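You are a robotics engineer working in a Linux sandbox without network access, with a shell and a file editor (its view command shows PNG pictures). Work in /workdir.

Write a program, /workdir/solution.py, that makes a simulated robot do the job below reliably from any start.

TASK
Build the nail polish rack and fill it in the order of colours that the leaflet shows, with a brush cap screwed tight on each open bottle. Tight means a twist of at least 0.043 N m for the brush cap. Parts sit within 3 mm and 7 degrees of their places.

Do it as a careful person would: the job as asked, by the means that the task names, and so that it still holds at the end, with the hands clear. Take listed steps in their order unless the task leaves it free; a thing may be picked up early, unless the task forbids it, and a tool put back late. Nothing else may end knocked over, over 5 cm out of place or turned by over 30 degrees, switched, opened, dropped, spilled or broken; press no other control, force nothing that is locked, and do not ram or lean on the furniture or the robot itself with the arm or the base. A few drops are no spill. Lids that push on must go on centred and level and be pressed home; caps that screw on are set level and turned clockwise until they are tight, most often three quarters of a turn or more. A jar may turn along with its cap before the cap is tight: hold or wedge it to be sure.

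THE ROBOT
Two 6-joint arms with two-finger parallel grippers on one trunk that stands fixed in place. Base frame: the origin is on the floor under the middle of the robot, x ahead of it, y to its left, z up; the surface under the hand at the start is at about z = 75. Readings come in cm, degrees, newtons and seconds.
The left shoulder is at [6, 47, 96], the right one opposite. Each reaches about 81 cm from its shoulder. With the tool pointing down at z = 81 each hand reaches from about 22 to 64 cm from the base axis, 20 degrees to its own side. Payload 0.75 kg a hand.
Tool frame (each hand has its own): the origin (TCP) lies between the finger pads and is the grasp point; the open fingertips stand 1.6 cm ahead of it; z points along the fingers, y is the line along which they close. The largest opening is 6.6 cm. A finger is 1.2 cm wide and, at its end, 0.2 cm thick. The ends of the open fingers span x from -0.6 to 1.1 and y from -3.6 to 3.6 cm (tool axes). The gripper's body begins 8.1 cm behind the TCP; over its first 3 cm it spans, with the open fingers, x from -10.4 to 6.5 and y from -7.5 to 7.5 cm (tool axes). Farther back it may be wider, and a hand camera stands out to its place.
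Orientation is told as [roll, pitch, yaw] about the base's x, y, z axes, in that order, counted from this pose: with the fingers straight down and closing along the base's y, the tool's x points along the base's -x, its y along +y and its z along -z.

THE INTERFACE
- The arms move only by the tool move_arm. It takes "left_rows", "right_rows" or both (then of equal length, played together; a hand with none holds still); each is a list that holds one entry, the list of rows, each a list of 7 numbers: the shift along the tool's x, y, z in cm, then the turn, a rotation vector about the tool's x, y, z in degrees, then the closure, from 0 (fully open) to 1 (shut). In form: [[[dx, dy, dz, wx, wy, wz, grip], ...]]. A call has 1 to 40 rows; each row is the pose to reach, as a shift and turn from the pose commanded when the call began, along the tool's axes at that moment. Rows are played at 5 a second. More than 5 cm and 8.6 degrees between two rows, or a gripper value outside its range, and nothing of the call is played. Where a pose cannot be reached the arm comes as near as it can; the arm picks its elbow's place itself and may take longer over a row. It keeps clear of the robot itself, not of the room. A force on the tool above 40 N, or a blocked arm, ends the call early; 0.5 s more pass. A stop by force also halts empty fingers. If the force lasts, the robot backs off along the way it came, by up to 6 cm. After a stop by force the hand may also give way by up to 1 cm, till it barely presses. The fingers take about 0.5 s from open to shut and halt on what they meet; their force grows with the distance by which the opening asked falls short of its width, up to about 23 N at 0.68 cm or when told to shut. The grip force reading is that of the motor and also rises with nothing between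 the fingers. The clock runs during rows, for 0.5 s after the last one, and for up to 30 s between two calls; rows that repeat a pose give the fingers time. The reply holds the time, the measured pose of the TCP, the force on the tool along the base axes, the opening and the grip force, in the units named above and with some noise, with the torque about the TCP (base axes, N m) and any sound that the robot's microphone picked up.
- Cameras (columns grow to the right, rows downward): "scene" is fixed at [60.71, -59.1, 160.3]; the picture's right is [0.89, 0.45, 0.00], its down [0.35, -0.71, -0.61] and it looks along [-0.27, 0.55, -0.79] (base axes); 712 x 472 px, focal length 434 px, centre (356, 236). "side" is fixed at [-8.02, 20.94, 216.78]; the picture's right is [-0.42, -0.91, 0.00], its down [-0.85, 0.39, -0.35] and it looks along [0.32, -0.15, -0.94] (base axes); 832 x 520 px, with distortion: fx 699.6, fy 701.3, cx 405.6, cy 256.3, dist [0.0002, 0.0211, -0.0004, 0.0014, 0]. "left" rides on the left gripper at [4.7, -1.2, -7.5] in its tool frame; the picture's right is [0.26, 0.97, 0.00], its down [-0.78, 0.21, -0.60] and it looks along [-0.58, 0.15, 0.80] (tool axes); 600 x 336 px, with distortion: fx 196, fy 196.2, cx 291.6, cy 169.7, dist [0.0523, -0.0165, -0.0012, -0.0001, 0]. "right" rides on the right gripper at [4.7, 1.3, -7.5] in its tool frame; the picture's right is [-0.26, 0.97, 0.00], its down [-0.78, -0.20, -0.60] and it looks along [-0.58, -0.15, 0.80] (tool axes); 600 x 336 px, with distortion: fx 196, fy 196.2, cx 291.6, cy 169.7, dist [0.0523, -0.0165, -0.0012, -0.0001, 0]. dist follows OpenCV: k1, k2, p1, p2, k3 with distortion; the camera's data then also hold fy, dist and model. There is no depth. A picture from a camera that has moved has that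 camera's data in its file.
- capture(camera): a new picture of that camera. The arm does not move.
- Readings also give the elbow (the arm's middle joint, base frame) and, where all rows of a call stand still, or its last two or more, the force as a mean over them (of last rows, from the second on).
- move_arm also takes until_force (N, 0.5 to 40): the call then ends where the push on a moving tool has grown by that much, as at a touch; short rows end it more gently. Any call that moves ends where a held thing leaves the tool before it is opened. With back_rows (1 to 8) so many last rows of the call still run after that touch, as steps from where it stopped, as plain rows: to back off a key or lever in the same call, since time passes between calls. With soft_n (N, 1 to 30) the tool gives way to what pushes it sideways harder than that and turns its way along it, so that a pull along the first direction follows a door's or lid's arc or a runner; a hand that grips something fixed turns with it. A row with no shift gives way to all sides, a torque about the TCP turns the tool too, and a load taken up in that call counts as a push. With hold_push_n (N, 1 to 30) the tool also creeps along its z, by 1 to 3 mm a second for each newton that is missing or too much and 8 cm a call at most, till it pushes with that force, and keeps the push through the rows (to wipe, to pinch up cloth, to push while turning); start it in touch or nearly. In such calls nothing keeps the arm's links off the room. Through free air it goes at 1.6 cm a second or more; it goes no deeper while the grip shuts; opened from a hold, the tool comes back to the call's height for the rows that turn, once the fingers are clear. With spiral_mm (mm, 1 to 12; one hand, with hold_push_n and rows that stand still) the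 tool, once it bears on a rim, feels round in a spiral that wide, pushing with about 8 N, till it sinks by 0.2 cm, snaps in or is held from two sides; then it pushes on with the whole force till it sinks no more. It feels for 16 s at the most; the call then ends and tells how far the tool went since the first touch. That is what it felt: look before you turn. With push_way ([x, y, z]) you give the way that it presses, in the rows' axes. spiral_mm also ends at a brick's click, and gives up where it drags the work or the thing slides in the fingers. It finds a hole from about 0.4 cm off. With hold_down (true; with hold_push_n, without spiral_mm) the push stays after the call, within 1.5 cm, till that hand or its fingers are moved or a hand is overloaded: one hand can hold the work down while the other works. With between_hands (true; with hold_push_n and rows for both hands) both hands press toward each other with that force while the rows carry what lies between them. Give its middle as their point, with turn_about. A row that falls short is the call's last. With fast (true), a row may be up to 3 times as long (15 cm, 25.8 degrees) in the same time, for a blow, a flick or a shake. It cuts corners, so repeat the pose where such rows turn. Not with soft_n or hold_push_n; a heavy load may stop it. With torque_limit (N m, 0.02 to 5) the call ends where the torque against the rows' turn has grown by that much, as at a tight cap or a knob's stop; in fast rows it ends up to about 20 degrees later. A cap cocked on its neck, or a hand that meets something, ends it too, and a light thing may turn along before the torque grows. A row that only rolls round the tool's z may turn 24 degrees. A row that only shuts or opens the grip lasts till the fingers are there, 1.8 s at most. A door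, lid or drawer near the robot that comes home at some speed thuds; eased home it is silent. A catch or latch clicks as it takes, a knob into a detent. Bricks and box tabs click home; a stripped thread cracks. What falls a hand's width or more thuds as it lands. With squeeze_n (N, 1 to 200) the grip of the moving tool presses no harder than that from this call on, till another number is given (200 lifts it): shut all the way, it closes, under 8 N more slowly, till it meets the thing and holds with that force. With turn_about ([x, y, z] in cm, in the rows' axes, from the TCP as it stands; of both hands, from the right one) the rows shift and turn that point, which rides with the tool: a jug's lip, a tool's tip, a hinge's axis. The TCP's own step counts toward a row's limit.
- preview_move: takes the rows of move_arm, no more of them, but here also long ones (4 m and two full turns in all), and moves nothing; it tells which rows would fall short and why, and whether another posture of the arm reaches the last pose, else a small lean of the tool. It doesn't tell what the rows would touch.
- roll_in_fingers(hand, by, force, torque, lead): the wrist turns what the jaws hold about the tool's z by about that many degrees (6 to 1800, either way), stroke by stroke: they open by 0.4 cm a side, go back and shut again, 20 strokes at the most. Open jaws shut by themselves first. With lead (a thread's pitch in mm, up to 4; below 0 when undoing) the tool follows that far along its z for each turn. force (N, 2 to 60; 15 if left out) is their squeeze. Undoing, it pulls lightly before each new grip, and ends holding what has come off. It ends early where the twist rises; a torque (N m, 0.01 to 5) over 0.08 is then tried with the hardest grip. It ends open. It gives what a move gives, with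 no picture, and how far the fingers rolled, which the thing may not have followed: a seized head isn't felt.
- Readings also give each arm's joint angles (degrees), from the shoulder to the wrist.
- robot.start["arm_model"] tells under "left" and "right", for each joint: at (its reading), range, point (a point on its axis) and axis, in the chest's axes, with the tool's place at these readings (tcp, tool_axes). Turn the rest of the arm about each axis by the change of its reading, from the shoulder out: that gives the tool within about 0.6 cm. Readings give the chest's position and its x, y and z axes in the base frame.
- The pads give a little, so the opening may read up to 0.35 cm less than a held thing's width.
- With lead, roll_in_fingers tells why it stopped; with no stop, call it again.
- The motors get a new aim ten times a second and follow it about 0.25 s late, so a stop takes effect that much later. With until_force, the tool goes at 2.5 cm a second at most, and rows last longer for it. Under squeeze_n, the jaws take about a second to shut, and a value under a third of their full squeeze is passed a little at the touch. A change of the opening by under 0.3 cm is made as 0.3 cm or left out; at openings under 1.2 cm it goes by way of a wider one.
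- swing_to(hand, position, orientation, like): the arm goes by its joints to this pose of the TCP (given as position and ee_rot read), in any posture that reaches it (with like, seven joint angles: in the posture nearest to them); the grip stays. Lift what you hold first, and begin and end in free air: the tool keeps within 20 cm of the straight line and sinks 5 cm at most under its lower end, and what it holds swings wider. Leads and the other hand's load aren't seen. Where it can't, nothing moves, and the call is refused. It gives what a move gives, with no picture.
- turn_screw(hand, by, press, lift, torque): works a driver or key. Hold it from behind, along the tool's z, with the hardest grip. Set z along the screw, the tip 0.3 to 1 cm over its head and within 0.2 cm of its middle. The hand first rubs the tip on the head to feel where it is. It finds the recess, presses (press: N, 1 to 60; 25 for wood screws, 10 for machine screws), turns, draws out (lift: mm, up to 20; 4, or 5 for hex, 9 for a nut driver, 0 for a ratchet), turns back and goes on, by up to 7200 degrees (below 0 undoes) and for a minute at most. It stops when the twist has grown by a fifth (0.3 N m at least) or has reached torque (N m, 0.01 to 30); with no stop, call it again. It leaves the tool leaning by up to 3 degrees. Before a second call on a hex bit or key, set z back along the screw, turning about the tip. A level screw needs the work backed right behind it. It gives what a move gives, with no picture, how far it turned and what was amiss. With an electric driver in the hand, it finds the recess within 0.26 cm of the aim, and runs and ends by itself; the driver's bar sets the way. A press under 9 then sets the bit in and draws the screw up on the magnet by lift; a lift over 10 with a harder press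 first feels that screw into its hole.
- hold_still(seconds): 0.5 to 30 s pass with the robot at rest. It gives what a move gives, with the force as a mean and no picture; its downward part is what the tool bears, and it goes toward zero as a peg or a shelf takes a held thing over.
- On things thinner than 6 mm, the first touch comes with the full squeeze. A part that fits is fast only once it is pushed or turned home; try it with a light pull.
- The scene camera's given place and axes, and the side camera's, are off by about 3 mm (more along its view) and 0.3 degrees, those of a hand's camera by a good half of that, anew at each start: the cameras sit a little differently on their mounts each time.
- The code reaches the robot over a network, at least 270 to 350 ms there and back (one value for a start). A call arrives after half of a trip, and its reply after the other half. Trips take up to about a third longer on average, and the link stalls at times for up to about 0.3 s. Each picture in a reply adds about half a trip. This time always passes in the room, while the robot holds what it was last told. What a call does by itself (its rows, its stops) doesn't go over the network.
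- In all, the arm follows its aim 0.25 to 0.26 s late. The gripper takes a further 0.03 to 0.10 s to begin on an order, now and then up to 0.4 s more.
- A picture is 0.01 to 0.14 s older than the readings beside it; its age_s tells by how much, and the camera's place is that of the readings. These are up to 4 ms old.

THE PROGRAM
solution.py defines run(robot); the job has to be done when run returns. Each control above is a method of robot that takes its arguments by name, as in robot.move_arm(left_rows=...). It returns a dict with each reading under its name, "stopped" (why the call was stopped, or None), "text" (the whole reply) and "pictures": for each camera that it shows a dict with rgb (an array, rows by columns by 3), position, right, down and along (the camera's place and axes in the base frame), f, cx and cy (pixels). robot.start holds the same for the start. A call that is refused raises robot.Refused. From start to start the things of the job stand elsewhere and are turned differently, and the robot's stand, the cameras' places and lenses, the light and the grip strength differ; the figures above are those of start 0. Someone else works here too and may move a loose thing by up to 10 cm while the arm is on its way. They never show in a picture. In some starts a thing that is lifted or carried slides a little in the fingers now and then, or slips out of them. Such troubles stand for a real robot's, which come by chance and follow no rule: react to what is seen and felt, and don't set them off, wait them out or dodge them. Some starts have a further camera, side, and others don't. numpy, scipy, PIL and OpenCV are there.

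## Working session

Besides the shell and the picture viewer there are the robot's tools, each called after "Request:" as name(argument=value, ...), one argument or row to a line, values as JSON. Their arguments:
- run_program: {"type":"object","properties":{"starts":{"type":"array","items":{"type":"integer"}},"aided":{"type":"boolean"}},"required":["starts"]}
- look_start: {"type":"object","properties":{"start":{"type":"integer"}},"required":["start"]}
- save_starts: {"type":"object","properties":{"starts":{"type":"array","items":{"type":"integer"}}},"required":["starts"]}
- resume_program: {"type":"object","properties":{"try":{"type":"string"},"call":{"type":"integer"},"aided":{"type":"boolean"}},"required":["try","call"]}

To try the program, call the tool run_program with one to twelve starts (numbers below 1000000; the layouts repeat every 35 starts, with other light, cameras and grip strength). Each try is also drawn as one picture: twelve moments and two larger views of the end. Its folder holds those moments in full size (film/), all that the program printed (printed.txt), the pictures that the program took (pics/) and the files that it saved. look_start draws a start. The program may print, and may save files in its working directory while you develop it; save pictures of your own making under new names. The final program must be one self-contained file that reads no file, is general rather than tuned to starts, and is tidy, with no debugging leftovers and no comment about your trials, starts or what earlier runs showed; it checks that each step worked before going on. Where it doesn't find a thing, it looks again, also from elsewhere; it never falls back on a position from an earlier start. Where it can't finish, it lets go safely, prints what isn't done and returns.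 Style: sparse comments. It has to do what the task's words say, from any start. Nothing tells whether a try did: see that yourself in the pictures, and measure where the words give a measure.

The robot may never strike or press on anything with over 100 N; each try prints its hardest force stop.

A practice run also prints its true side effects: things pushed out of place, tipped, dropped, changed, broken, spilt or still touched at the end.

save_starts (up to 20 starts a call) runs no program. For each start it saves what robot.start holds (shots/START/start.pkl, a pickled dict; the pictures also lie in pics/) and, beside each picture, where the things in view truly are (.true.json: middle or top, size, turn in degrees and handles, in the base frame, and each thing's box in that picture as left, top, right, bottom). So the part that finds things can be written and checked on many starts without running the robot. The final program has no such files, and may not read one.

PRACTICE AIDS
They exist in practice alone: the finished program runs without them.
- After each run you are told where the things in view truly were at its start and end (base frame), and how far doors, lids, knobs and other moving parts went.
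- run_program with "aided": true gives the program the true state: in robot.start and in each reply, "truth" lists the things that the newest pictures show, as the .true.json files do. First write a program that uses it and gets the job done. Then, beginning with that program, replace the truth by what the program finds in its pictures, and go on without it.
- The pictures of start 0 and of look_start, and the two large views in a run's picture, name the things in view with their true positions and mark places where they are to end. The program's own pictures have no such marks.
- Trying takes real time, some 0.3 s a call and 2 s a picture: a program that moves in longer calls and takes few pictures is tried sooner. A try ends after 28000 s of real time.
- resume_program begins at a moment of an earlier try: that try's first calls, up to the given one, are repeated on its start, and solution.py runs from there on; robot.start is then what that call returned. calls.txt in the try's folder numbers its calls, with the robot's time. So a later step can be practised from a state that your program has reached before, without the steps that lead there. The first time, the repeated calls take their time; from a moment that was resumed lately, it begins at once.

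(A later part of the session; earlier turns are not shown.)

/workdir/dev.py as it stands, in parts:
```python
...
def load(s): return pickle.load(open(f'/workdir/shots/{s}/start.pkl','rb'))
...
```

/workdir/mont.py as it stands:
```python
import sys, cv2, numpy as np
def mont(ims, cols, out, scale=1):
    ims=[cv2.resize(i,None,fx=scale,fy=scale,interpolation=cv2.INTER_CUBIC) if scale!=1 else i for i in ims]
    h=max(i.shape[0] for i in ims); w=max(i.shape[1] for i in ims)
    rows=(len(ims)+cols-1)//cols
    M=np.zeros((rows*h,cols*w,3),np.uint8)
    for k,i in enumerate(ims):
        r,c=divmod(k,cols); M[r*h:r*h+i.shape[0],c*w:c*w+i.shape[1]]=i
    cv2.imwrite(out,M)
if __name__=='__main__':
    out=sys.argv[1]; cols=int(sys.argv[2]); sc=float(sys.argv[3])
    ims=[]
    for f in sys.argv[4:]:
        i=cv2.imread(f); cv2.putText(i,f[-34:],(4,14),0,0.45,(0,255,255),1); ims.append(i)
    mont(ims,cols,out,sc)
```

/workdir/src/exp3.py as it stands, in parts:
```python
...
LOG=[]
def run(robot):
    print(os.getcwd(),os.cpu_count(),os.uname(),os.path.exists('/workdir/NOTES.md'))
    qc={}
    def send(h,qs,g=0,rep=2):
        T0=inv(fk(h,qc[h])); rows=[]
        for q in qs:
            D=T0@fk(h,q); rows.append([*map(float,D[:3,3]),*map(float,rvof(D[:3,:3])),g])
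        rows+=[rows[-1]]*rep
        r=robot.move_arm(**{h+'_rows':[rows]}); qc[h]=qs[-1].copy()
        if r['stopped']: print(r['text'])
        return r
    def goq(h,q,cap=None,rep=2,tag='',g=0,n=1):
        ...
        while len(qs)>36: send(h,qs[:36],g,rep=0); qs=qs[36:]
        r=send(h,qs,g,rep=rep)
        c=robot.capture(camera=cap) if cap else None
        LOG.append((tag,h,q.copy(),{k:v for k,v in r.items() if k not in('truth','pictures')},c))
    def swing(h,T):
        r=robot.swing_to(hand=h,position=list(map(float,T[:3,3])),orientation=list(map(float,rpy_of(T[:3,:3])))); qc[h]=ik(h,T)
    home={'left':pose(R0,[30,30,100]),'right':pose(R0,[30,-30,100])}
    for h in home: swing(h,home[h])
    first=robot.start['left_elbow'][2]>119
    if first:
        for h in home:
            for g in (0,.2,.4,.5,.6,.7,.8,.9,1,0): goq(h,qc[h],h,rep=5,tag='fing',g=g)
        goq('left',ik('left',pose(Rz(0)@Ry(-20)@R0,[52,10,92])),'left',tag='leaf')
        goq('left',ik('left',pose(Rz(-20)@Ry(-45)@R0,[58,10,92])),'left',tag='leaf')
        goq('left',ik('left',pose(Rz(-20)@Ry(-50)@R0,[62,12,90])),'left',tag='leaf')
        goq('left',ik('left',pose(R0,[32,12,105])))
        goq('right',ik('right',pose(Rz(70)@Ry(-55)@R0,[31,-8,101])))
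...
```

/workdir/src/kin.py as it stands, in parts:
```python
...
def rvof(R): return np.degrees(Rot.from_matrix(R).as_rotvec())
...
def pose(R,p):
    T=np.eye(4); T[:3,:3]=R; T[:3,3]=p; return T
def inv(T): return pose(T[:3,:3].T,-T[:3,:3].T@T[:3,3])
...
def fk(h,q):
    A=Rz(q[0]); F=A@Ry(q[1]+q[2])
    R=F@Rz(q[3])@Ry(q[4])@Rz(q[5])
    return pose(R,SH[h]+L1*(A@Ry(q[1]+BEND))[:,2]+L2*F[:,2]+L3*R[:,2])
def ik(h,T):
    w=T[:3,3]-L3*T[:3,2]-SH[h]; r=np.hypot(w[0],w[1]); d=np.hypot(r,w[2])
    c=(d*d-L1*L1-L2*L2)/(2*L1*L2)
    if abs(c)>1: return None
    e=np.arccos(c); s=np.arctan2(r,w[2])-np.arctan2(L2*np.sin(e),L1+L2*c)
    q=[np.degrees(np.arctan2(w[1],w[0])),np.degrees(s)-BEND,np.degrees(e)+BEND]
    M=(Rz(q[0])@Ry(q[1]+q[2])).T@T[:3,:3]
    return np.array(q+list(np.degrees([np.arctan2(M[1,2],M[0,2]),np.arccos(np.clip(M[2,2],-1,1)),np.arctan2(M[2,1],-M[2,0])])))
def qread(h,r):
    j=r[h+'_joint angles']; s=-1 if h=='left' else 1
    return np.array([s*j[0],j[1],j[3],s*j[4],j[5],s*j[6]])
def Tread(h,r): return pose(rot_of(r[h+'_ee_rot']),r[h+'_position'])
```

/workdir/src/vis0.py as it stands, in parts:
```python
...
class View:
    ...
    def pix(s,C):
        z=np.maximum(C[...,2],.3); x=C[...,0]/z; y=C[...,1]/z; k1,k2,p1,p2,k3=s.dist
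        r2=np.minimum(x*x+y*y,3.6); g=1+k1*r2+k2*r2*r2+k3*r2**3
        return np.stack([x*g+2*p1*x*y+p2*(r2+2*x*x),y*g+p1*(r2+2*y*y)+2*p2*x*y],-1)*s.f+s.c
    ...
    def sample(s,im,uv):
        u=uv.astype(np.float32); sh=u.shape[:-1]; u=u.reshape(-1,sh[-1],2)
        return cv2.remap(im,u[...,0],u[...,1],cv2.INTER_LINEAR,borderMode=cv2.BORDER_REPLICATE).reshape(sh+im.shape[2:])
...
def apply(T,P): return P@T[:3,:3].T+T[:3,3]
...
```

Request:
run_program(
  starts=[0,3,26],
)

```text
start 0: the program ran to its end; ended at 109 s after 68 calls; force stops 0; side effects: none; picture: runs/005_start0/film.png
truly, at the start (base frame, cm): polish rack base middle [45.8, 4.4, 75.7], turned -94.0 degrees; stepped side middle [36.7, 26.3, 80.1], turned -89.0 degrees; stepped side middle [51.9, 26.5, 80.1], turned -89.0 degrees; pocket tier middle [32.2, 46.2, 76.4], turned -100.0 degrees; pocket tier middle [43.6, 41.4, 76.4], turned -89.0 degrees; pocket tier middle [61.9, 42.1, 76.3], turned 9.0 degrees; polish bottle middle [64.7, -28.7, 76.3], turned -128.0 degrees; polish bottle middle [32.4, -16.6, 79.1], turned -138.0 degrees; polish bottle middle [29.7, -27.0, 79.1], turned -17.0 degrees; polish bottle middle [48.7, -10.7, 79.1], turned 122.0 degrees; polish bottle middle [39.3, -14.2, 78.0], turned 162.0 degrees; polish bottle middle [34.9, -34.3, 79.1], turned 93.0 degrees; polish bottle middle [42.3, -38.0, 78.0], turned 32.0 degrees; polish bottle middle [51.6, -26.6, 78.0], turned -70.0 degrees; polish bottle middle [44.8, -23.2, 78.0], turned -4.0 degrees; brush cap middle [57.3, -4.9, 75.9], turned 126.0 degrees
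truly, at the end (base frame, cm): polish rack base middle [45.8, 4.4, 75.7], turned -94.0 degrees; stepped side middle [36.7, 26.3, 80.1], turned -89.0 degrees; stepped side middle [51.9, 26.5, 80.1], turned -89.0 degrees; pocket tier middle [32.2, 46.2, 76.4], turned -100.0 degrees; pocket tier middle [43.6, 41.4, 76.4], turned -89.0 degrees; pocket tier middle [61.9, 42.1, 76.3], turned 9.0 degrees; polish bottle middle [64.7, -28.7, 76.3], turned -128.0 degrees; polish bottle middle [32.4, -16.6, 79.1], turned -138.0 degrees; polish bottle middle [29.7, -27.0, 79.1], turned -17.0 degrees; polish bottle middle [48.7, -10.7, 79.1], turned 122.0 degrees; polish bottle middle [39.3, -14.2, 78.0], turned 162.0 degrees; polish bottle middle [34.9, -34.3, 79.1], turned 93.0 degrees; polish bottle middle [42.3, -38.0, 78.0], turned 32.0 degrees; polish bottle middle [51.6, -26.6, 78.0], turned -70.0 degrees; polish bottle middle [44.8, -23.2, 78.0], turned -4.0 degrees; brush cap middle [57.3, -4.9, 75.9], turned 126.0 degrees
/workdir/runs/005_start0 2 posix.uname_result(sysname='Linux', nodename='vm', release='7.3.0-fc-v793', version='#1 SMP PREEMPT_DYNAMIC Tue Jan  1 00:00:00 UTC 1980', machine='x86_64') True

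start 3: the program ran to its end; ended at 111 s after 68 calls; force stops 0; side effects: none; picture: runs/005_start3/film.png
truly, at the start (base frame, cm): polish rack base middle [45.5, -0.8, 75.7], turned -98.0 degrees; stepped side middle [36.3, 21.5, 80.1], turned -91.0 degrees; stepped side middle [51.5, 21.3, 80.1], turned -91.0 degrees; pocket tier middle [36.6, 37.0, 76.4], turned -94.0 degrees; pocket tier middle [43.6, 36.4, 76.4], turned -91.0 degrees; pocket tier middle [58.4, 36.9, 76.4], turned -21.0 degrees; polish bottle middle [35.0, -10.9, 76.3], turned 125.0 degrees; polish bottle middle [42.8, -21.3, 79.1], turned -7.0 degrees; polish bottle middle [33.1, -42.5, 79.1], turned -96.0 degrees; polish bottle middle [47.2, -34.6, 79.1], turned 31.0 degrees; polish bottle middle [71.7, -31.5, 77.4], turned 36.0 degrees; polish bottle middle [50.0, -25.1, 79.1], turned -157.0 degrees; polish bottle middle [53.7, -37.9, 78.0], turned 150.0 degrees; polish bottle middle [43.7, -43.2, 78.0], turned 62.0 degrees; polish bottle middle [63.0, -30.5, 76.3], turned -157.0 degrees; brush cap middle [60.8, -21.3, 75.9], turned -42.0 degrees
truly, at the end (base frame, cm): polish rack base middle [45.5, -0.8, 75.7], turned -98.0 degrees; stepped side middle [36.3, 21.5, 80.1], turned -91.0 degrees; stepped side middle [51.5, 21.3, 80.1], turned -91.0 degrees; pocket tier middle [36.6, 37.0, 76.4], turned -94.0 degrees; pocket tier middle [43.6, 36.4, 76.4], turned -91.0 degrees; pocket tier middle [58.4, 36.9, 76.4], turned -21.0 degrees; polish bottle middle [35.0, -10.9, 76.3], turned 125.0 degrees; polish bottle middle [42.8, -21.3, 79.1], turned -7.0 degrees; polish bottle middle [33.1, -42.5, 79.1], turned -96.0 degrees; polish bottle middle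 [47.2, -34.6, 79.1], turned 31.0 degrees; polish bottle middle [71.7, -31.5, 77.4], turned 36.0 degrees; polish bottle middle [50.0, -25.1, 79.1], turned -157.0 degrees; polish bottle middle [53.7, -37.9, 78.0], turned 150.0 degrees; polish bottle middle [43.7, -43.2, 78.0], turned 62.0 degrees; polish bottle middle [63.0, -30.5, 76.3], turned -157.0 degrees; brush cap middle [60.8, -21.3, 75.9], turned -42.0 degrees
/workdir/runs/005_start3 2 posix.uname_result(sysname='Linux', nodename='vm', release='7.3.0-fc-v793', version='#1 SMP PREEMPT_DYNAMIC Tue Jan  1 00:00:00 UTC 1980', machine='x86_64') True

start 26: the program ran to its end; ended at 243 s after 164 calls; force stops 0; side effects: none; picture: runs/005_start26/film.png
truly, at the start (base frame, cm): polish rack base middle [47.9, -9.2, 75.7], turned -101.0 degrees; stepped side middle [41.4, 9.7, 80.1], turned -89.0 degrees; stepped side middle [56.6, 10.1, 80.1], turned -89.0 degrees; pocket tier middle [39.1, 24.6, 76.4], turned -89.0 degrees; pocket tier middle [50.3, 25.0, 76.4], turned 83.0 degrees; pocket tier middle [65.6, 26.5, 76.3], turned 51.0 degrees; polish bottle middle [54.9, -35.1, 79.1], turned 1.0 degrees; polish bottle middle [42.2, -21.6, 76.8], turned -98.0 degrees; polish bottle middle [49.9, -35.4, 79.1], turned 94.0 degrees; polish bottle middle [46.6, -52.6, 79.1], turned 29.0 degrees; polish bottle middle [50.6, -40.5, 78.0], turned -168.0 degrees; polish bottle middle [45.4, -21.3, 77.5], turned -143.0 degrees; polish bottle middle [39.3, -44.4, 78.0], turned -171.0 degrees; polish bottle middle [63.2, -40.8, 78.0], turned -100.0 degrees; polish bottle middle [58.2, -49.8, 78.0], turned 109.0 degrees; brush cap middle [64.7, -15.1, 75.9], turned -31.0 degrees
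truly, at the end (base frame, cm): polish rack base middle [47.9, -9.2, 75.7], turned -101.0 degrees; stepped side middle [41.4, 9.7, 80.1], turned -89.0 degrees; stepped side middle [56.6, 10.1, 80.1], turned -89.0 degrees; pocket tier middle [39.1, 24.6, 76.4], turned -89.0 degrees; pocket tier middle [50.3, 25.0, 76.4], turned 83.0 degrees; pocket tier middle [65.6, 26.5, 76.3], turned 51.0 degrees; polish bottle middle [54.9, -35.1, 79.1], turned 1.0 degrees; polish bottle middle [42.2, -21.6, 76.8], turned -98.0 degrees; polish bottle middle [49.9, -35.4, 79.1], turned 94.0 degrees; polish bottle middle [46.6, -52.6, 79.1], turned 29.0 degrees; polish bottle middle [50.6, -40.5, 78.0], turned -168.0 degrees; polish bottle middle [45.4, -21.3, 77.5], turned -143.0 degrees; polish bottle middle [39.3, -44.4, 78.0], turned -171.0 degrees; polish bottle middle [63.2, -40.8, 78.0], turned -100.0 degrees; polish bottle middle [58.2, -49.8, 78.0], turned 109.0 degrees; brush cap middle [64.7, -15.1, 75.9], turned -31.0 degrees
/workdir/runs/005_start26 2 posix.uname_result(sysname='Linux', nodename='vm', release='7.3.0-fc-v793', version='#1 SMP PREEMPT_DYNAMIC Tue Jan  1 00:00:00 UTC 1980', machine='x86_64') True
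```

```bash
cd /workdir; cat > an5.py <<'E'
import pickle,sys
exec(open('src/kin.py').read()); exec(open('src/vis0.py').read())
from mont import mont
np.set_printoptions(precision=2,suppress=True,linewidth=170)
st,L=pickle.load(open('runs/005_start0/log.pkl','rb'))
bgr=lambda l:list(l[4]['pictures'].values())[0]['rgb'][...,::-1]
print([(l[3][l[1]+'_grip_width'],l[3][l[1]+'_grasp_force']) for l in L if l[0]=='fing'])
g=lambda im:(255*(im/255.)**.55).astype(np.uint8)
mont([g(bgr(l)) for l in L if l[0]=='grip'],3,'v/a.png')
lf=[bgr(l)[::-1,::-1] for l in L if l[0]=='leaf']
mont([lf[2][:,100:500],lf[1][:,100:500]],2,'v/b.png',2.2)
st,L=pickle.load(open('runs/005_start26/log.pkl','rb'))
im=np.full((2*260,6*300,3),255,np.uint8)
for row,h in enumerate(('left','right')):
    S=[l for l in L if l[0]=='stair' and l[1]==h]
    for j in range(6):
        cv2.line(im,(j*300,row*260+130),(j*300+290,row*260+130),(180,180,180))
        for k,l in enumerate(S):
            for m,col in((ik(h,Tread(h,l[3])),(0,0,255)),(qread(h,l[3]),(255,0,0))):
                cv2.circle(im,(j*300+6*k,int(row*260+130-(m-l[2])[j]*[300,45,120,300,300,300][j])),2,col,-1)
cv2.imwrite('v/c.png',im)
for l in L:
    if l[0]=='slow' and l[1]=='left': print(l[2][1:3],(ik(l[1],Tread(l[1],l[3]))+qread(l[1],l[3]))/2-l[2])
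E
python3 an5.py
```

```text
[(6.6, 0.0), (5.3, 0.1), (4.01, 0.0), (3.3, 0.1), (2.58, 0.1), (2.01, 0.1), (1.29, 0.1), (0.61, 0.0), (0.0, 17.6), (6.56, 0.0), (6.6, 0.1), (5.3, 0.1), (4.01, 0.0), (3.3, 0.0), (2.58, 0.0), (2.01, 0.1), (1.29, 0.0), (0.61, 0.0), (0.0, 18.1), (6.56, 0.0)]
[ -8.64 119.24] [-0.16  1.66  1.04 -0.3  -0.38 -0.31]
[ -4.64 121.24] [-0.14 -0.28  0.2   0.1  -0.08 -0.07]
[28.62 71.4 ] [-0.04  2.76  1.03 -0.37  0.   -0.04]
[32.62 73.4 ] [ 0.06 -0.02  0.43  0.23  0.15  0.18]
[  7.1  103.79] [-0.4   2.21  0.9   0.21  0.09 -0.92]
[ 11.1  105.79] [ 0.09 -0.29  0.62  0.06 -0.27  0.12]
[-31.1 146.6] [-0.12  1.09  0.72 -0.63  0.29  0.42]
[-27.1 148.6] [-0.09 -0.59  0.26  0.72  0.32 -0.75]
[ -2.4  113.25] [-0.31  1.87  0.97 -0.18 -0.01 -0.37]
[  1.6  115.25] [ 0.16 -0.18  0.12 -0.06  0.31  0.08]
[  6.63 101.81] [-0.3   1.76  1.39 -0.22 -0.72 -0.36]
[ 10.63 103.81] [ 0.04 -0.15  0.2   0.09  0.04  0.21]
[13.79 92.21] [-0.23  2.31  1.18  0.01 -0.26 -0.23]
[17.79 94.21] [-0.04 -0.06  0.27  0.42  0.16 -0.32]
[28.8  76.36] [-0.35  3.01  0.74  0.25  0.02 -0.48]
[32.8  78.36] [ 0.07  0.18  0.26  0.05  0.22 -0.16]
[18.38 85.09] [-0.25  2.21  1.4   0.09 -0.35 -0.22]
[22.38 87.09] [-0.04  0.12  0.05  0.42  0.26 -0.33]
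[52.29 22.33] [-0.1   2.89  0.49 -0.22 -0.05 -0.03]
[56.29 24.33] [ 0.08 -0.32  1.2  -0.07 -0.3  -0.13]
```

View /workdir/v/a.png

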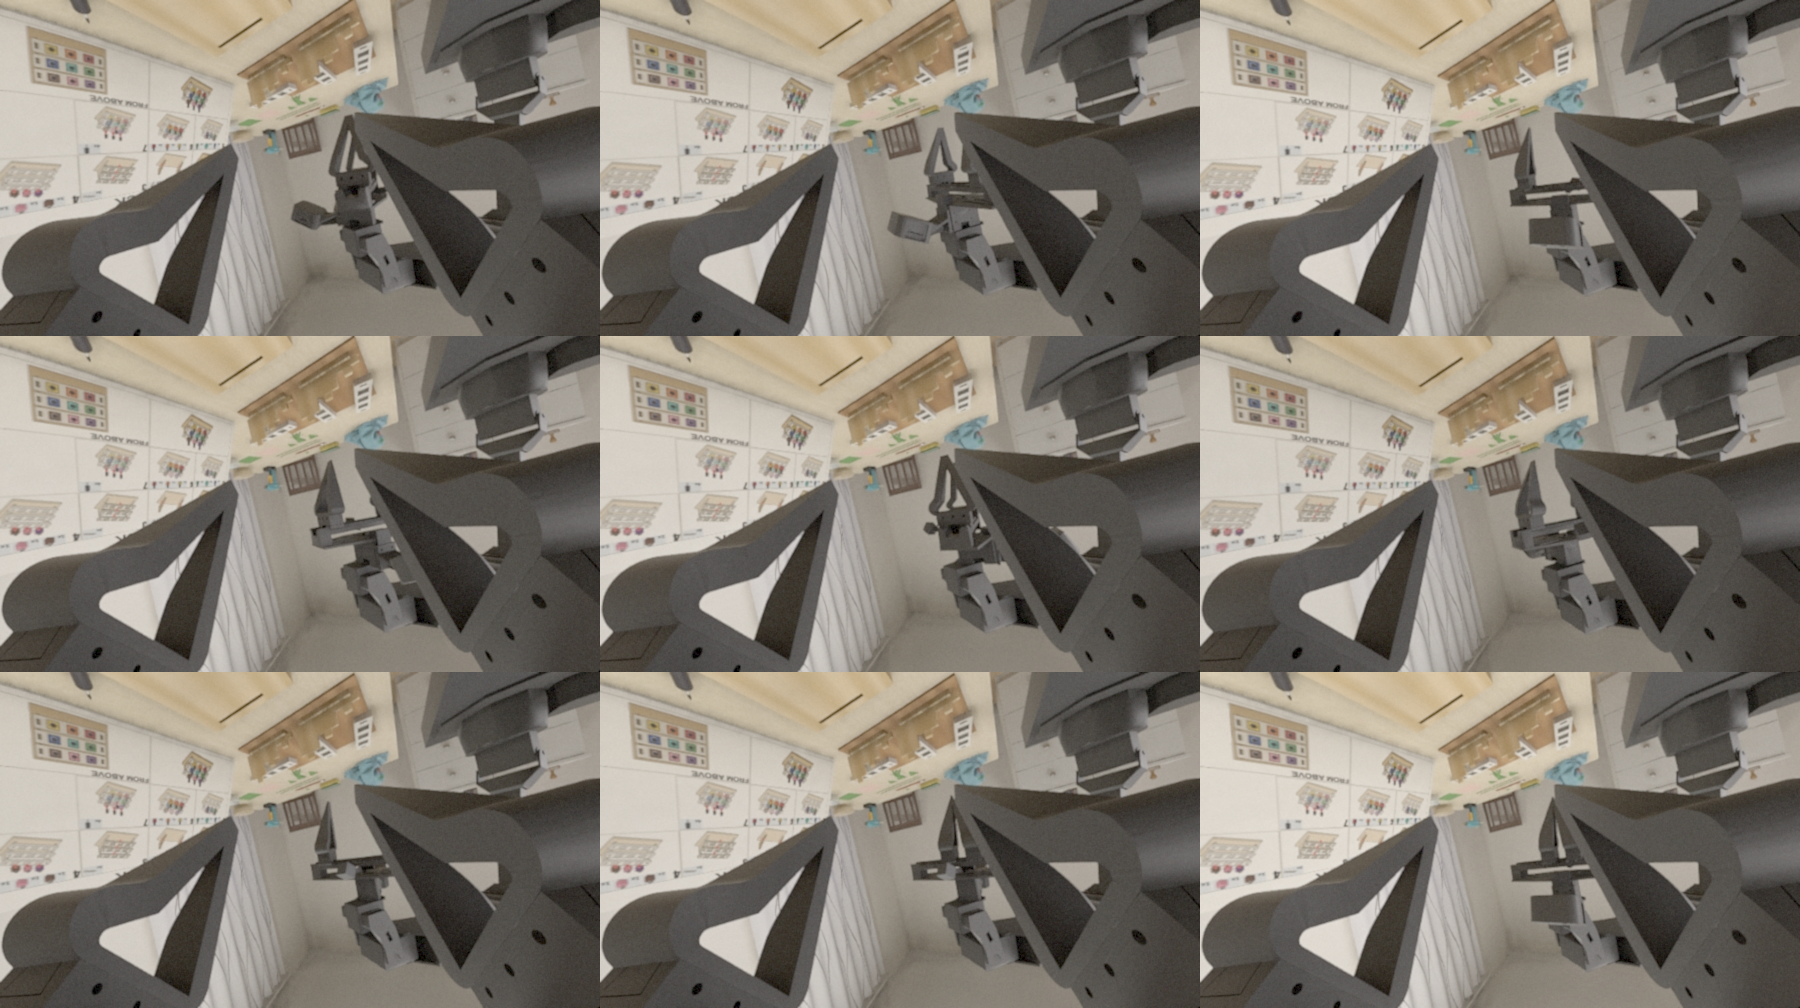

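View /workdir/v/b.png

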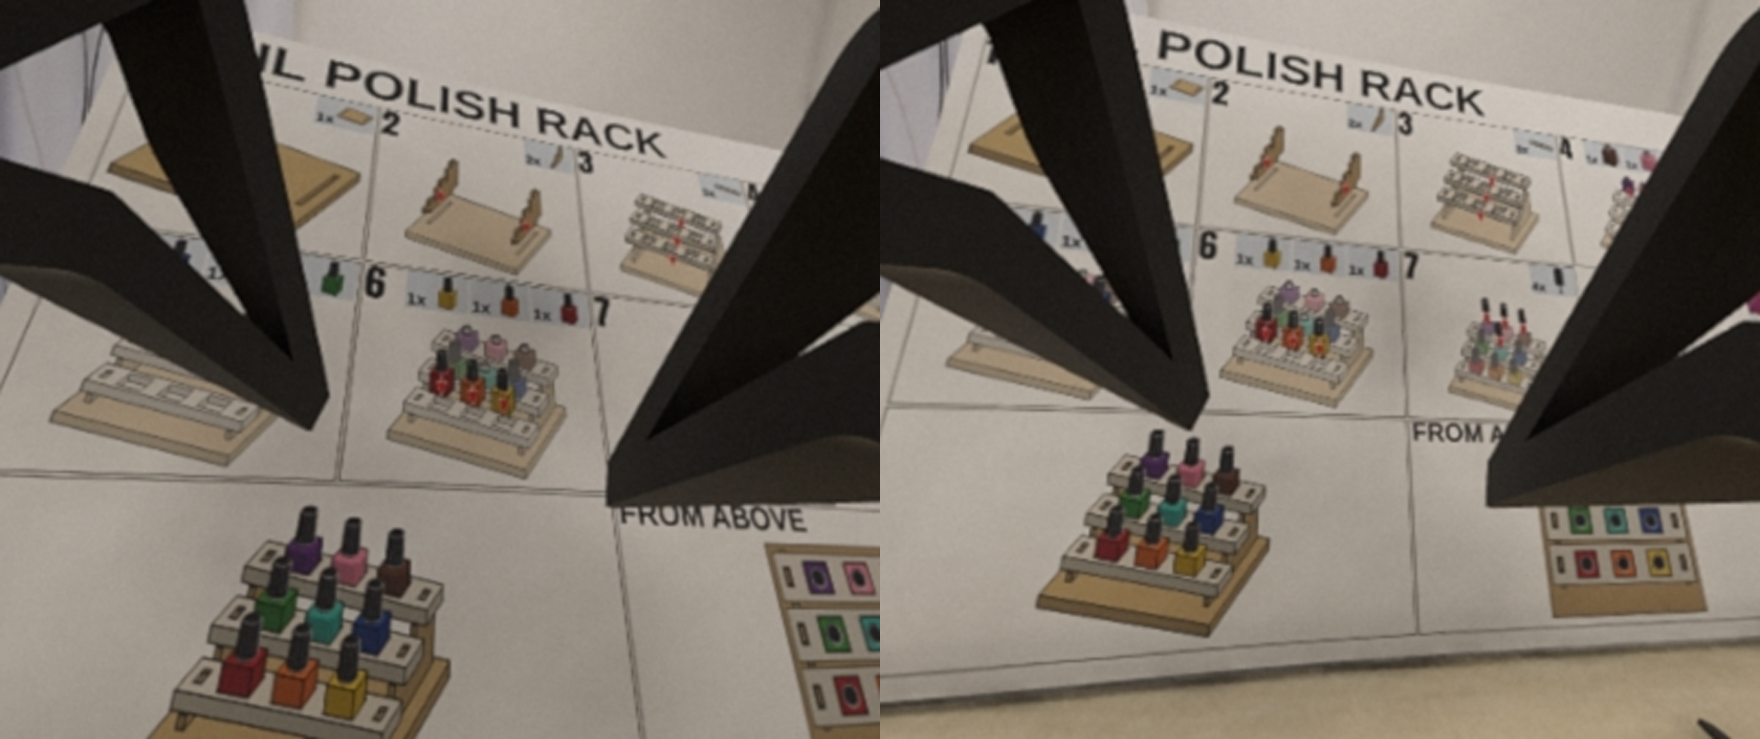

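View /workdir/v/c.png

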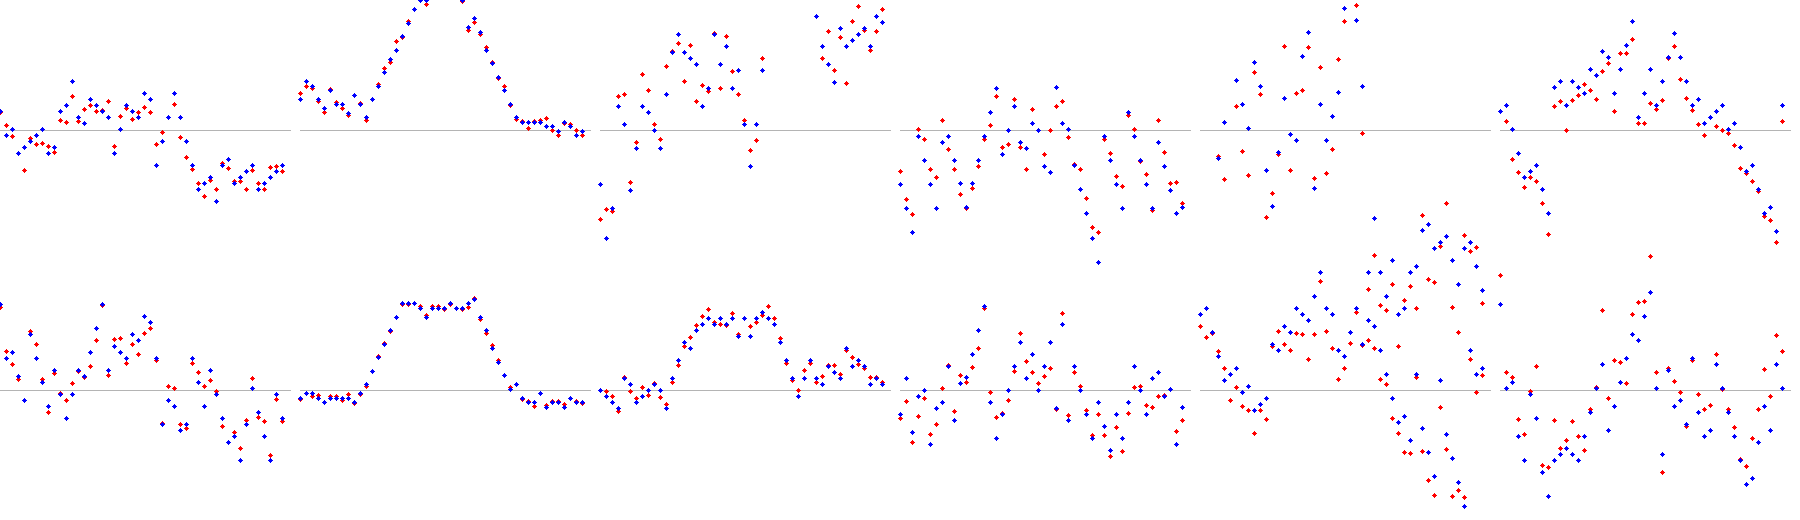

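```bash
cd /workdir; cat > an6.py <<'E'
import pickle,sys
exec(open('src/kin.py').read()); import cv2
np.set_printoptions(precision=2,suppress=True,linewidth=170)
def jac(h,q):
    T=fk(h,q); J=[]
    for e in np.eye(6):
        U=fk(h,q+.01*e); J.append(np.r_[(U[:3,3]-T[:3,3])/100,np.radians(rvof(U[:3,:3]@T[:3,:3].T))]/np.radians(.01))
    return np.array(J).T
im=np.full((3*300,6*300,3),255,np.uint8)
for row,(f,tags) in enumerate((('runs/005_start26/log.pkl',('stair',)),('runs/005_start26/log.pkl',('slow','')),('runs/004_start0/log.pkl',('view','small','hold')))):
    st,L=pickle.load(open(f,'rb')); X=[]
    for tag,h,q,r,c in L:
        if tag not in tags: continue
        m=(ik(h,Tread(h,r))+qread(h,r))/2; tq=jac(h,m).T@np.r_[r[h+'_ft_force'],r[h+'_wrist_torque']]; X.append((m-q,tq))
        for j in range(6): cv2.circle(im,(int(j*300+150+(m-q)[j]*[200,45,100,200,200,200][j]),int(row*300+150-tq[j]*[60,30,50,150,150,600][j])),2,(0,0,255) if h=='left' else (255,0,0),-1)
        if row==0 and h=='left' and len(X)<20:
            D=inv(fk(h,q))@Tread(h,r); print(D[:3,3],rvof(D[:3,:3]),m-q,tq)
cv2.imwrite('v/a.png',im)
E
python3 an6.py
```

```text
[0.02 0.04 0.43] [-0.44  0.53  0.01] [ 0.06  0.75 -0.6  -0.16  0.52  0.06] [ 0.32 -3.   -2.34  0.06 -0.84 -0.02]
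[0.11 0.03 0.63] [-0.57  0.76  0.02] [-0.    1.03 -0.78 -0.25  0.69  0.05] [ 0.3   3.45  5.64  0.12  4.69 -0.02]
[ 0.12 -0.04  0.58] [-0.41  0.69 -0.07] [-0.01  0.95 -0.67 -0.31  0.49 -0.05] [ 0.    0.73  2.34 -0.05  2.37 -0.03]
[0.14 0.05 0.78] [-0.65  0.52 -0.06] [-0.08  0.66  0.24 -0.01 -0.09 -0.11] [ 0.51 -3.04 -2.86  0.09 -1.43 -0.  ]
[ 0.16 -0.03  0.54] [-0.39  0.34 -0.05] [-0.1   0.43  0.17 -0.07 -0.07 -0.18] [-0.87 -2.8  -2.5  -0.34 -1.16 -0.07]
[0.12 0.02 0.67] [-0.62  0.67 -0.12] [-0.03  0.89 -0.47 -0.16  0.5  -0.15] [ 0.1   2.31  4.6   0.01  4.13 -0.02]
[ 0.12 -0.03  0.57] [-0.37  0.5  -0.11] [-0.03  0.6  -0.13 -0.21  0.12 -0.15] [-0.05  0.03  1.24 -0.03  1.49 -0.06]
[0.14 0.11 0.73] [-0.7   0.53 -0.19] [-0.02  0.53  0.33 -0.    0.01 -0.22] [ 0.09  3.61  5.75 -0.04  4.58  0.  ]
[0.12 0.01 0.48] [-0.34  0.35 -0.28] [-0.07  0.34  0.24 -0.04 -0.07 -0.31] [-0.3  -2.32 -1.79 -0.1  -0.64 -0.04]
[0.2  0.03 0.79] [-0.7   0.74  0.17] [-0.07  0.77  0.02 -0.12  0.21  0.11] [-0.32  3.04  5.54 -0.12  4.67 -0.04]
[0.08 0.01 0.54] [-0.34  0.57  0.08] [ 0.05  0.58 -0.12 -0.2   0.13  0.13] [-0.88 -2.84 -2.3  -0.33 -0.85 -0.02]
[0.11 0.02 0.49] [-0.18  0.49 -0.  ] [ 0.05  0.24  0.41 -0.26 -0.21  0.04] [-0.15 -2.24 -2.09 -0.01 -0.98 -0.03]
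[0.11 0.17 1.02] [-0.73  0.87  0.01] [ 0.14  0.68  0.65 -0.19 -0.23  0.13] [-0.05 -2.87 -3.16 -0.03 -1.84  0.04]
[0.22 0.21 1.38] [-1.2   1.15  0.11] [ 0.03  0.99  0.76 -0.11 -0.08  0.13] [0.23 1.86 3.18 0.11 2.57 0.02]
[0.2  0.3  1.56] [-1.55  1.33  0.1 ] [ 0.05  1.32  0.53 -0.03  0.19  0.14] [0.28 2.32 3.13 0.11 2.33 0.06]
[0.17 0.3  1.86] [-1.61  1.31  0.08] [ 0.09  1.54  0.65  0.04 -0.07  0.17] [-0.11 -2.26 -3.69 -0.02 -2.88  0.04]
[0.15 0.3  2.08] [-1.87  1.39  0.06] [0.07 1.87 0.4  0.13 0.04 0.14] [0.32 2.9  3.7  0.08 2.55 0.05]
[0.23 0.32 2.23] [-1.93  1.66  0.15] [ 0.06  2.06  0.28 -0.07  0.19  0.23] [-0.05  1.55  1.25  0.09  0.58  0.01]
[0.26 0.41 2.56] [-2.29  1.94  0.15] [ 0.07  2.39  0.33 -0.02  0.3   0.23] [ 0.44  1.24  0.16  0.09 -0.5   0.01]
```

View /workdir/v/a.png

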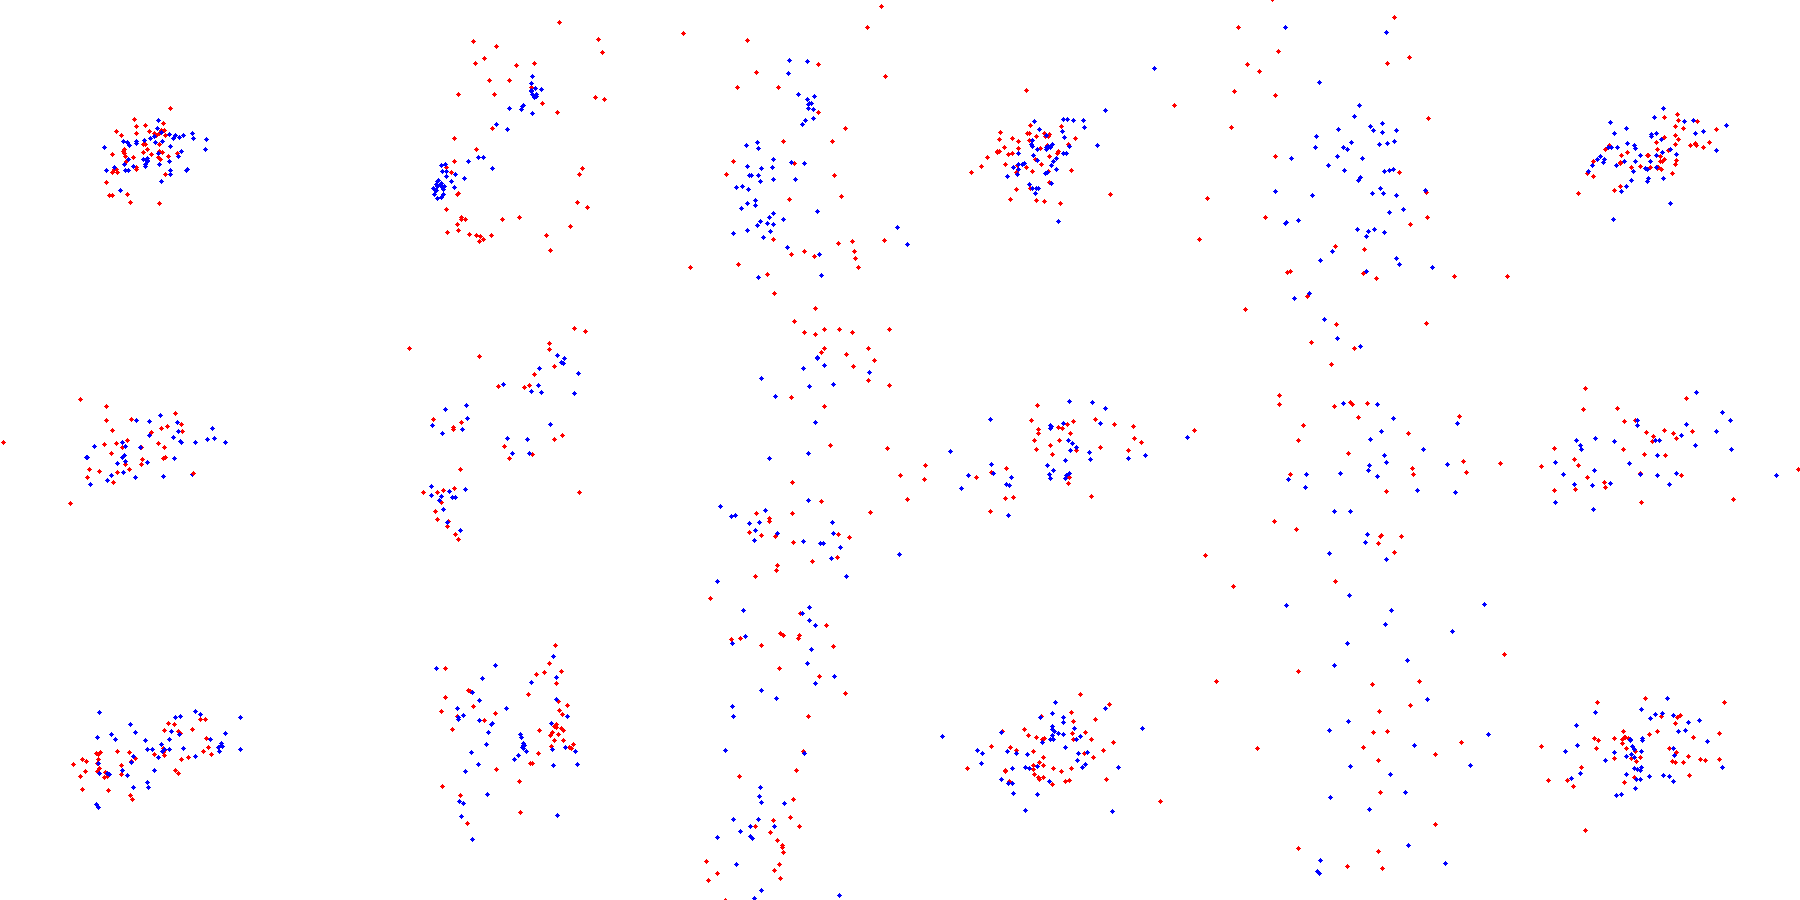

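```bash
cd /workdir; cat > an7.py <<'E'
import pickle,sys
exec(open('src/kin.py').read()); exec(open('src/vis0.py').read())
from mont import mont
np.set_printoptions(precision=2,suppress=True,linewidth=170)
st,L=pickle.load(open('runs/005_start0/log.pkl','rb'))
g=lambda im:(255*(im/255.)**.5).astype(np.uint8)
F=[l for l in L if l[0]=='fing']; ims=[]
for l in (F[0],F[4],F[8]):
    h=l[1]; v=View(l[4]['pictures'][h]); X=inv(v.T)@Tread(h,l[3]); w=l[3][h+'_grip_width']/2
    im=cv2.resize(g(v.rgb[...,::-1]),None,fx=3,fy=3,interpolation=cv2.INTER_CUBIC)
    for sg in(-1,1):
        for z in (1.6,1,0,-1,-2,-3,-4,-5):
            for x in(-.6,.6):
                u=(v.pix(apply(X,np.array([x,sg*w,z])))+.5)*3-.5; cv2.circle(im,(int(u[0]*16),int(u[1]*16)),30,(0,0,255) if x>0 else (255,0,0),-1,cv2.LINE_AA,4)
    ims.append(im[250:,600:1200] if w<3 else im[250:,600:1200])
mont(ims,3,'v/a.png')
G=[l for l in L if l[0]=='grip']; ims=[]
for k,ax in((0,(0,2)),(4,(0,2)),(2,(1,2)),(6,(1,2)),(7,(1,2))):
    l=G[k]; v=View(l[4]['pictures']['right']); X=inv(v.T)@Tread('left',l[3]); eye=inv(X)[:3,3]
    U,V=np.meshgrid(np.arange(-12,12,1/15),np.arange(-24,4,1/15)); P=np.zeros(U.shape+(3,)); P[...,ax[0]]=U; P[...,2]=V
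    if ax[0]==0: P[...,1]=np.sign(eye[1])*3.5*0
    im=g(v.sample(v.rgb[...,::-1].copy(),v.pix(apply(X,P)))); print(eye)
    for a in range(-12,12,2):
        for b in range(-24,4,2): cv2.circle(im,((a+12)*15,(b+24)*15),1 if a and b else 2,(0,0,255),-1)
    ims.append(im)
mont(ims,5,'v/b.png')
E
python3 an7.py
```

```text
[  5.36 -28.    -3.62]
[-5.5  27.98 -3.31]
[-28.01  -5.5   -3.47]
[28.01  5.13 -3.07]
[27.95  5.28 -2.94]
```

View /workdir/v/a.png

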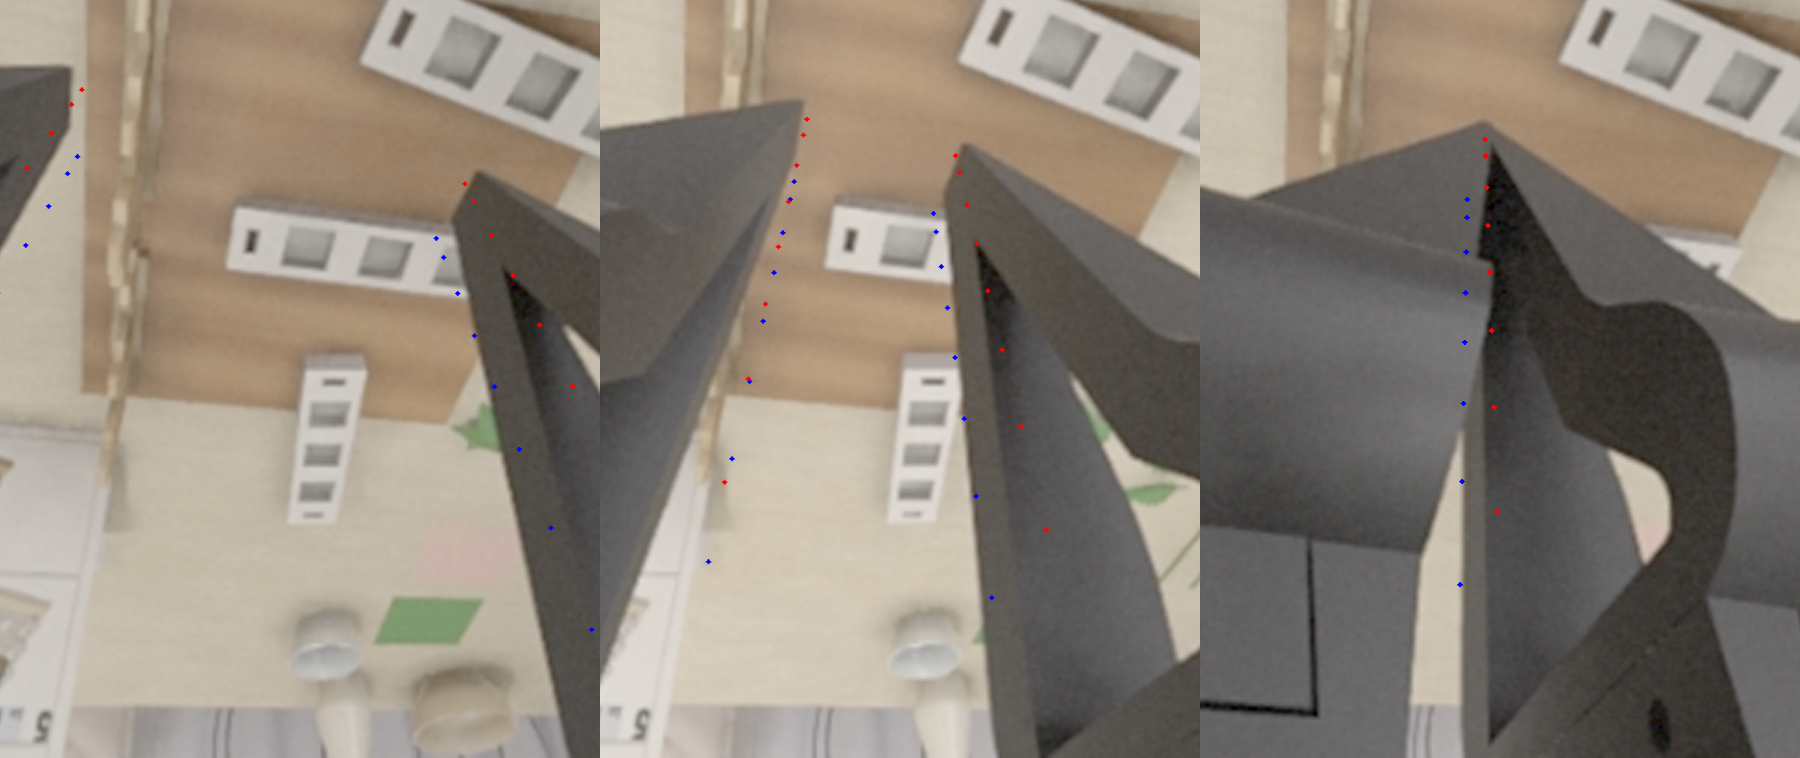

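View /workdir/v/b.png

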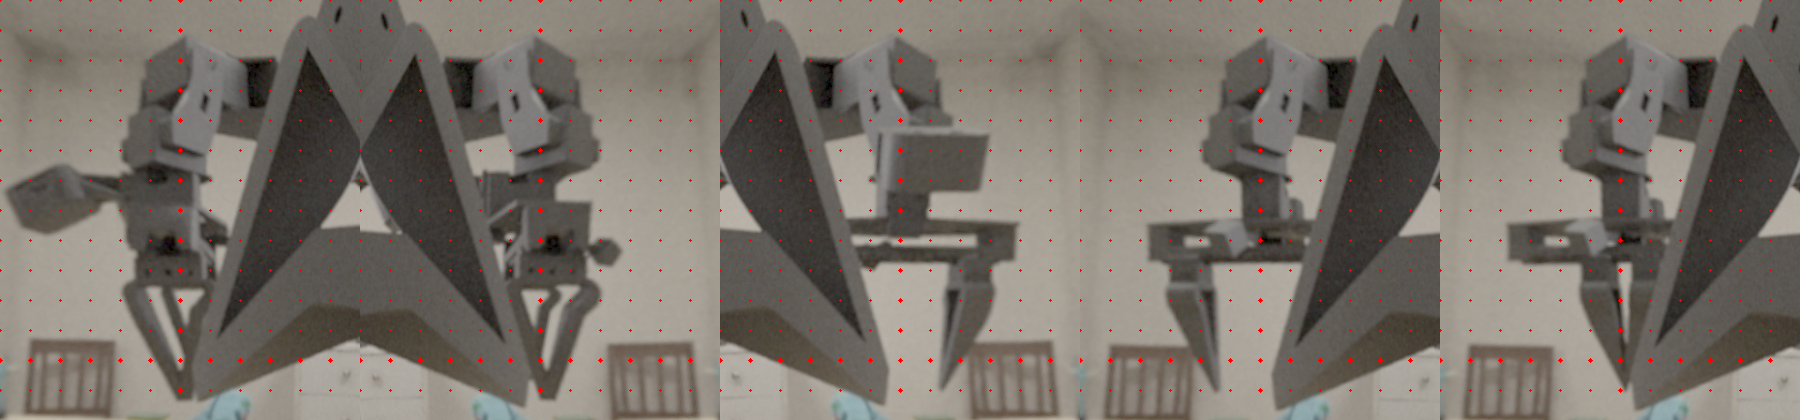

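```bash
cd /workdir
python3 - <<'E'
s=open('src/exp3.py').read()
a=s.index("    first=robot")
s=s[:a]+"""    h='right'; q0=ik(h,pose(R0,[38,-25,92])); goq(h,q0); d=np.array([1,3.,2,1,1,1])
    for name,amp,n,rep,tail in (('a1n1',1.5,1,0,0),('a1n6',1.5,6,0,0),('a1n1rep4',1.5,1,4,0),('tail',1.5,2,0,1),('tailcall',1.5,2,0,2),('big',5,4,0,0)):
        for k in range(8):
            goq(h,q0-amp*d,rep=0)
            if tail==0: goq(h,q0,rep=rep,n=n,tag=name)
            elif tail==1:
                r=send(h,[q0-f*d for f in (1,.5,.25,.12,.06,.03,.015,0)],rep=0); LOG.append((name,h,q0,r,None))
            else:
                goq(h,q0-.15*d,rep=0,n=2); goq(h,q0,rep=0,n=2,tag=name)
    np.set_printoptions(precision=2,suppress=True,linewidth=170)
    for name in ('a1n1','a1n6','a1n1rep4','tail','tailcall','big'):
        E=np.array([np.r_[qread(h,l[3])-q0,Tread(h,l[3])[:3,3]-fk(h,q0)[:3,3],l[3][h+'_ee_rot']] for l in LOG if l[0]==name])
        print(name,E.mean(0),'\\n      sd',E.std(0)); print('     q6',E[:,5],'x',E[:,6])
"""
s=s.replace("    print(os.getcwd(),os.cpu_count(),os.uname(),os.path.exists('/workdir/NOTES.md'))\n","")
open('src/exp4.py','w').write(s)
E
cat src/kin.py src/exp4.py > solution.py
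```

```text
(no output)
```

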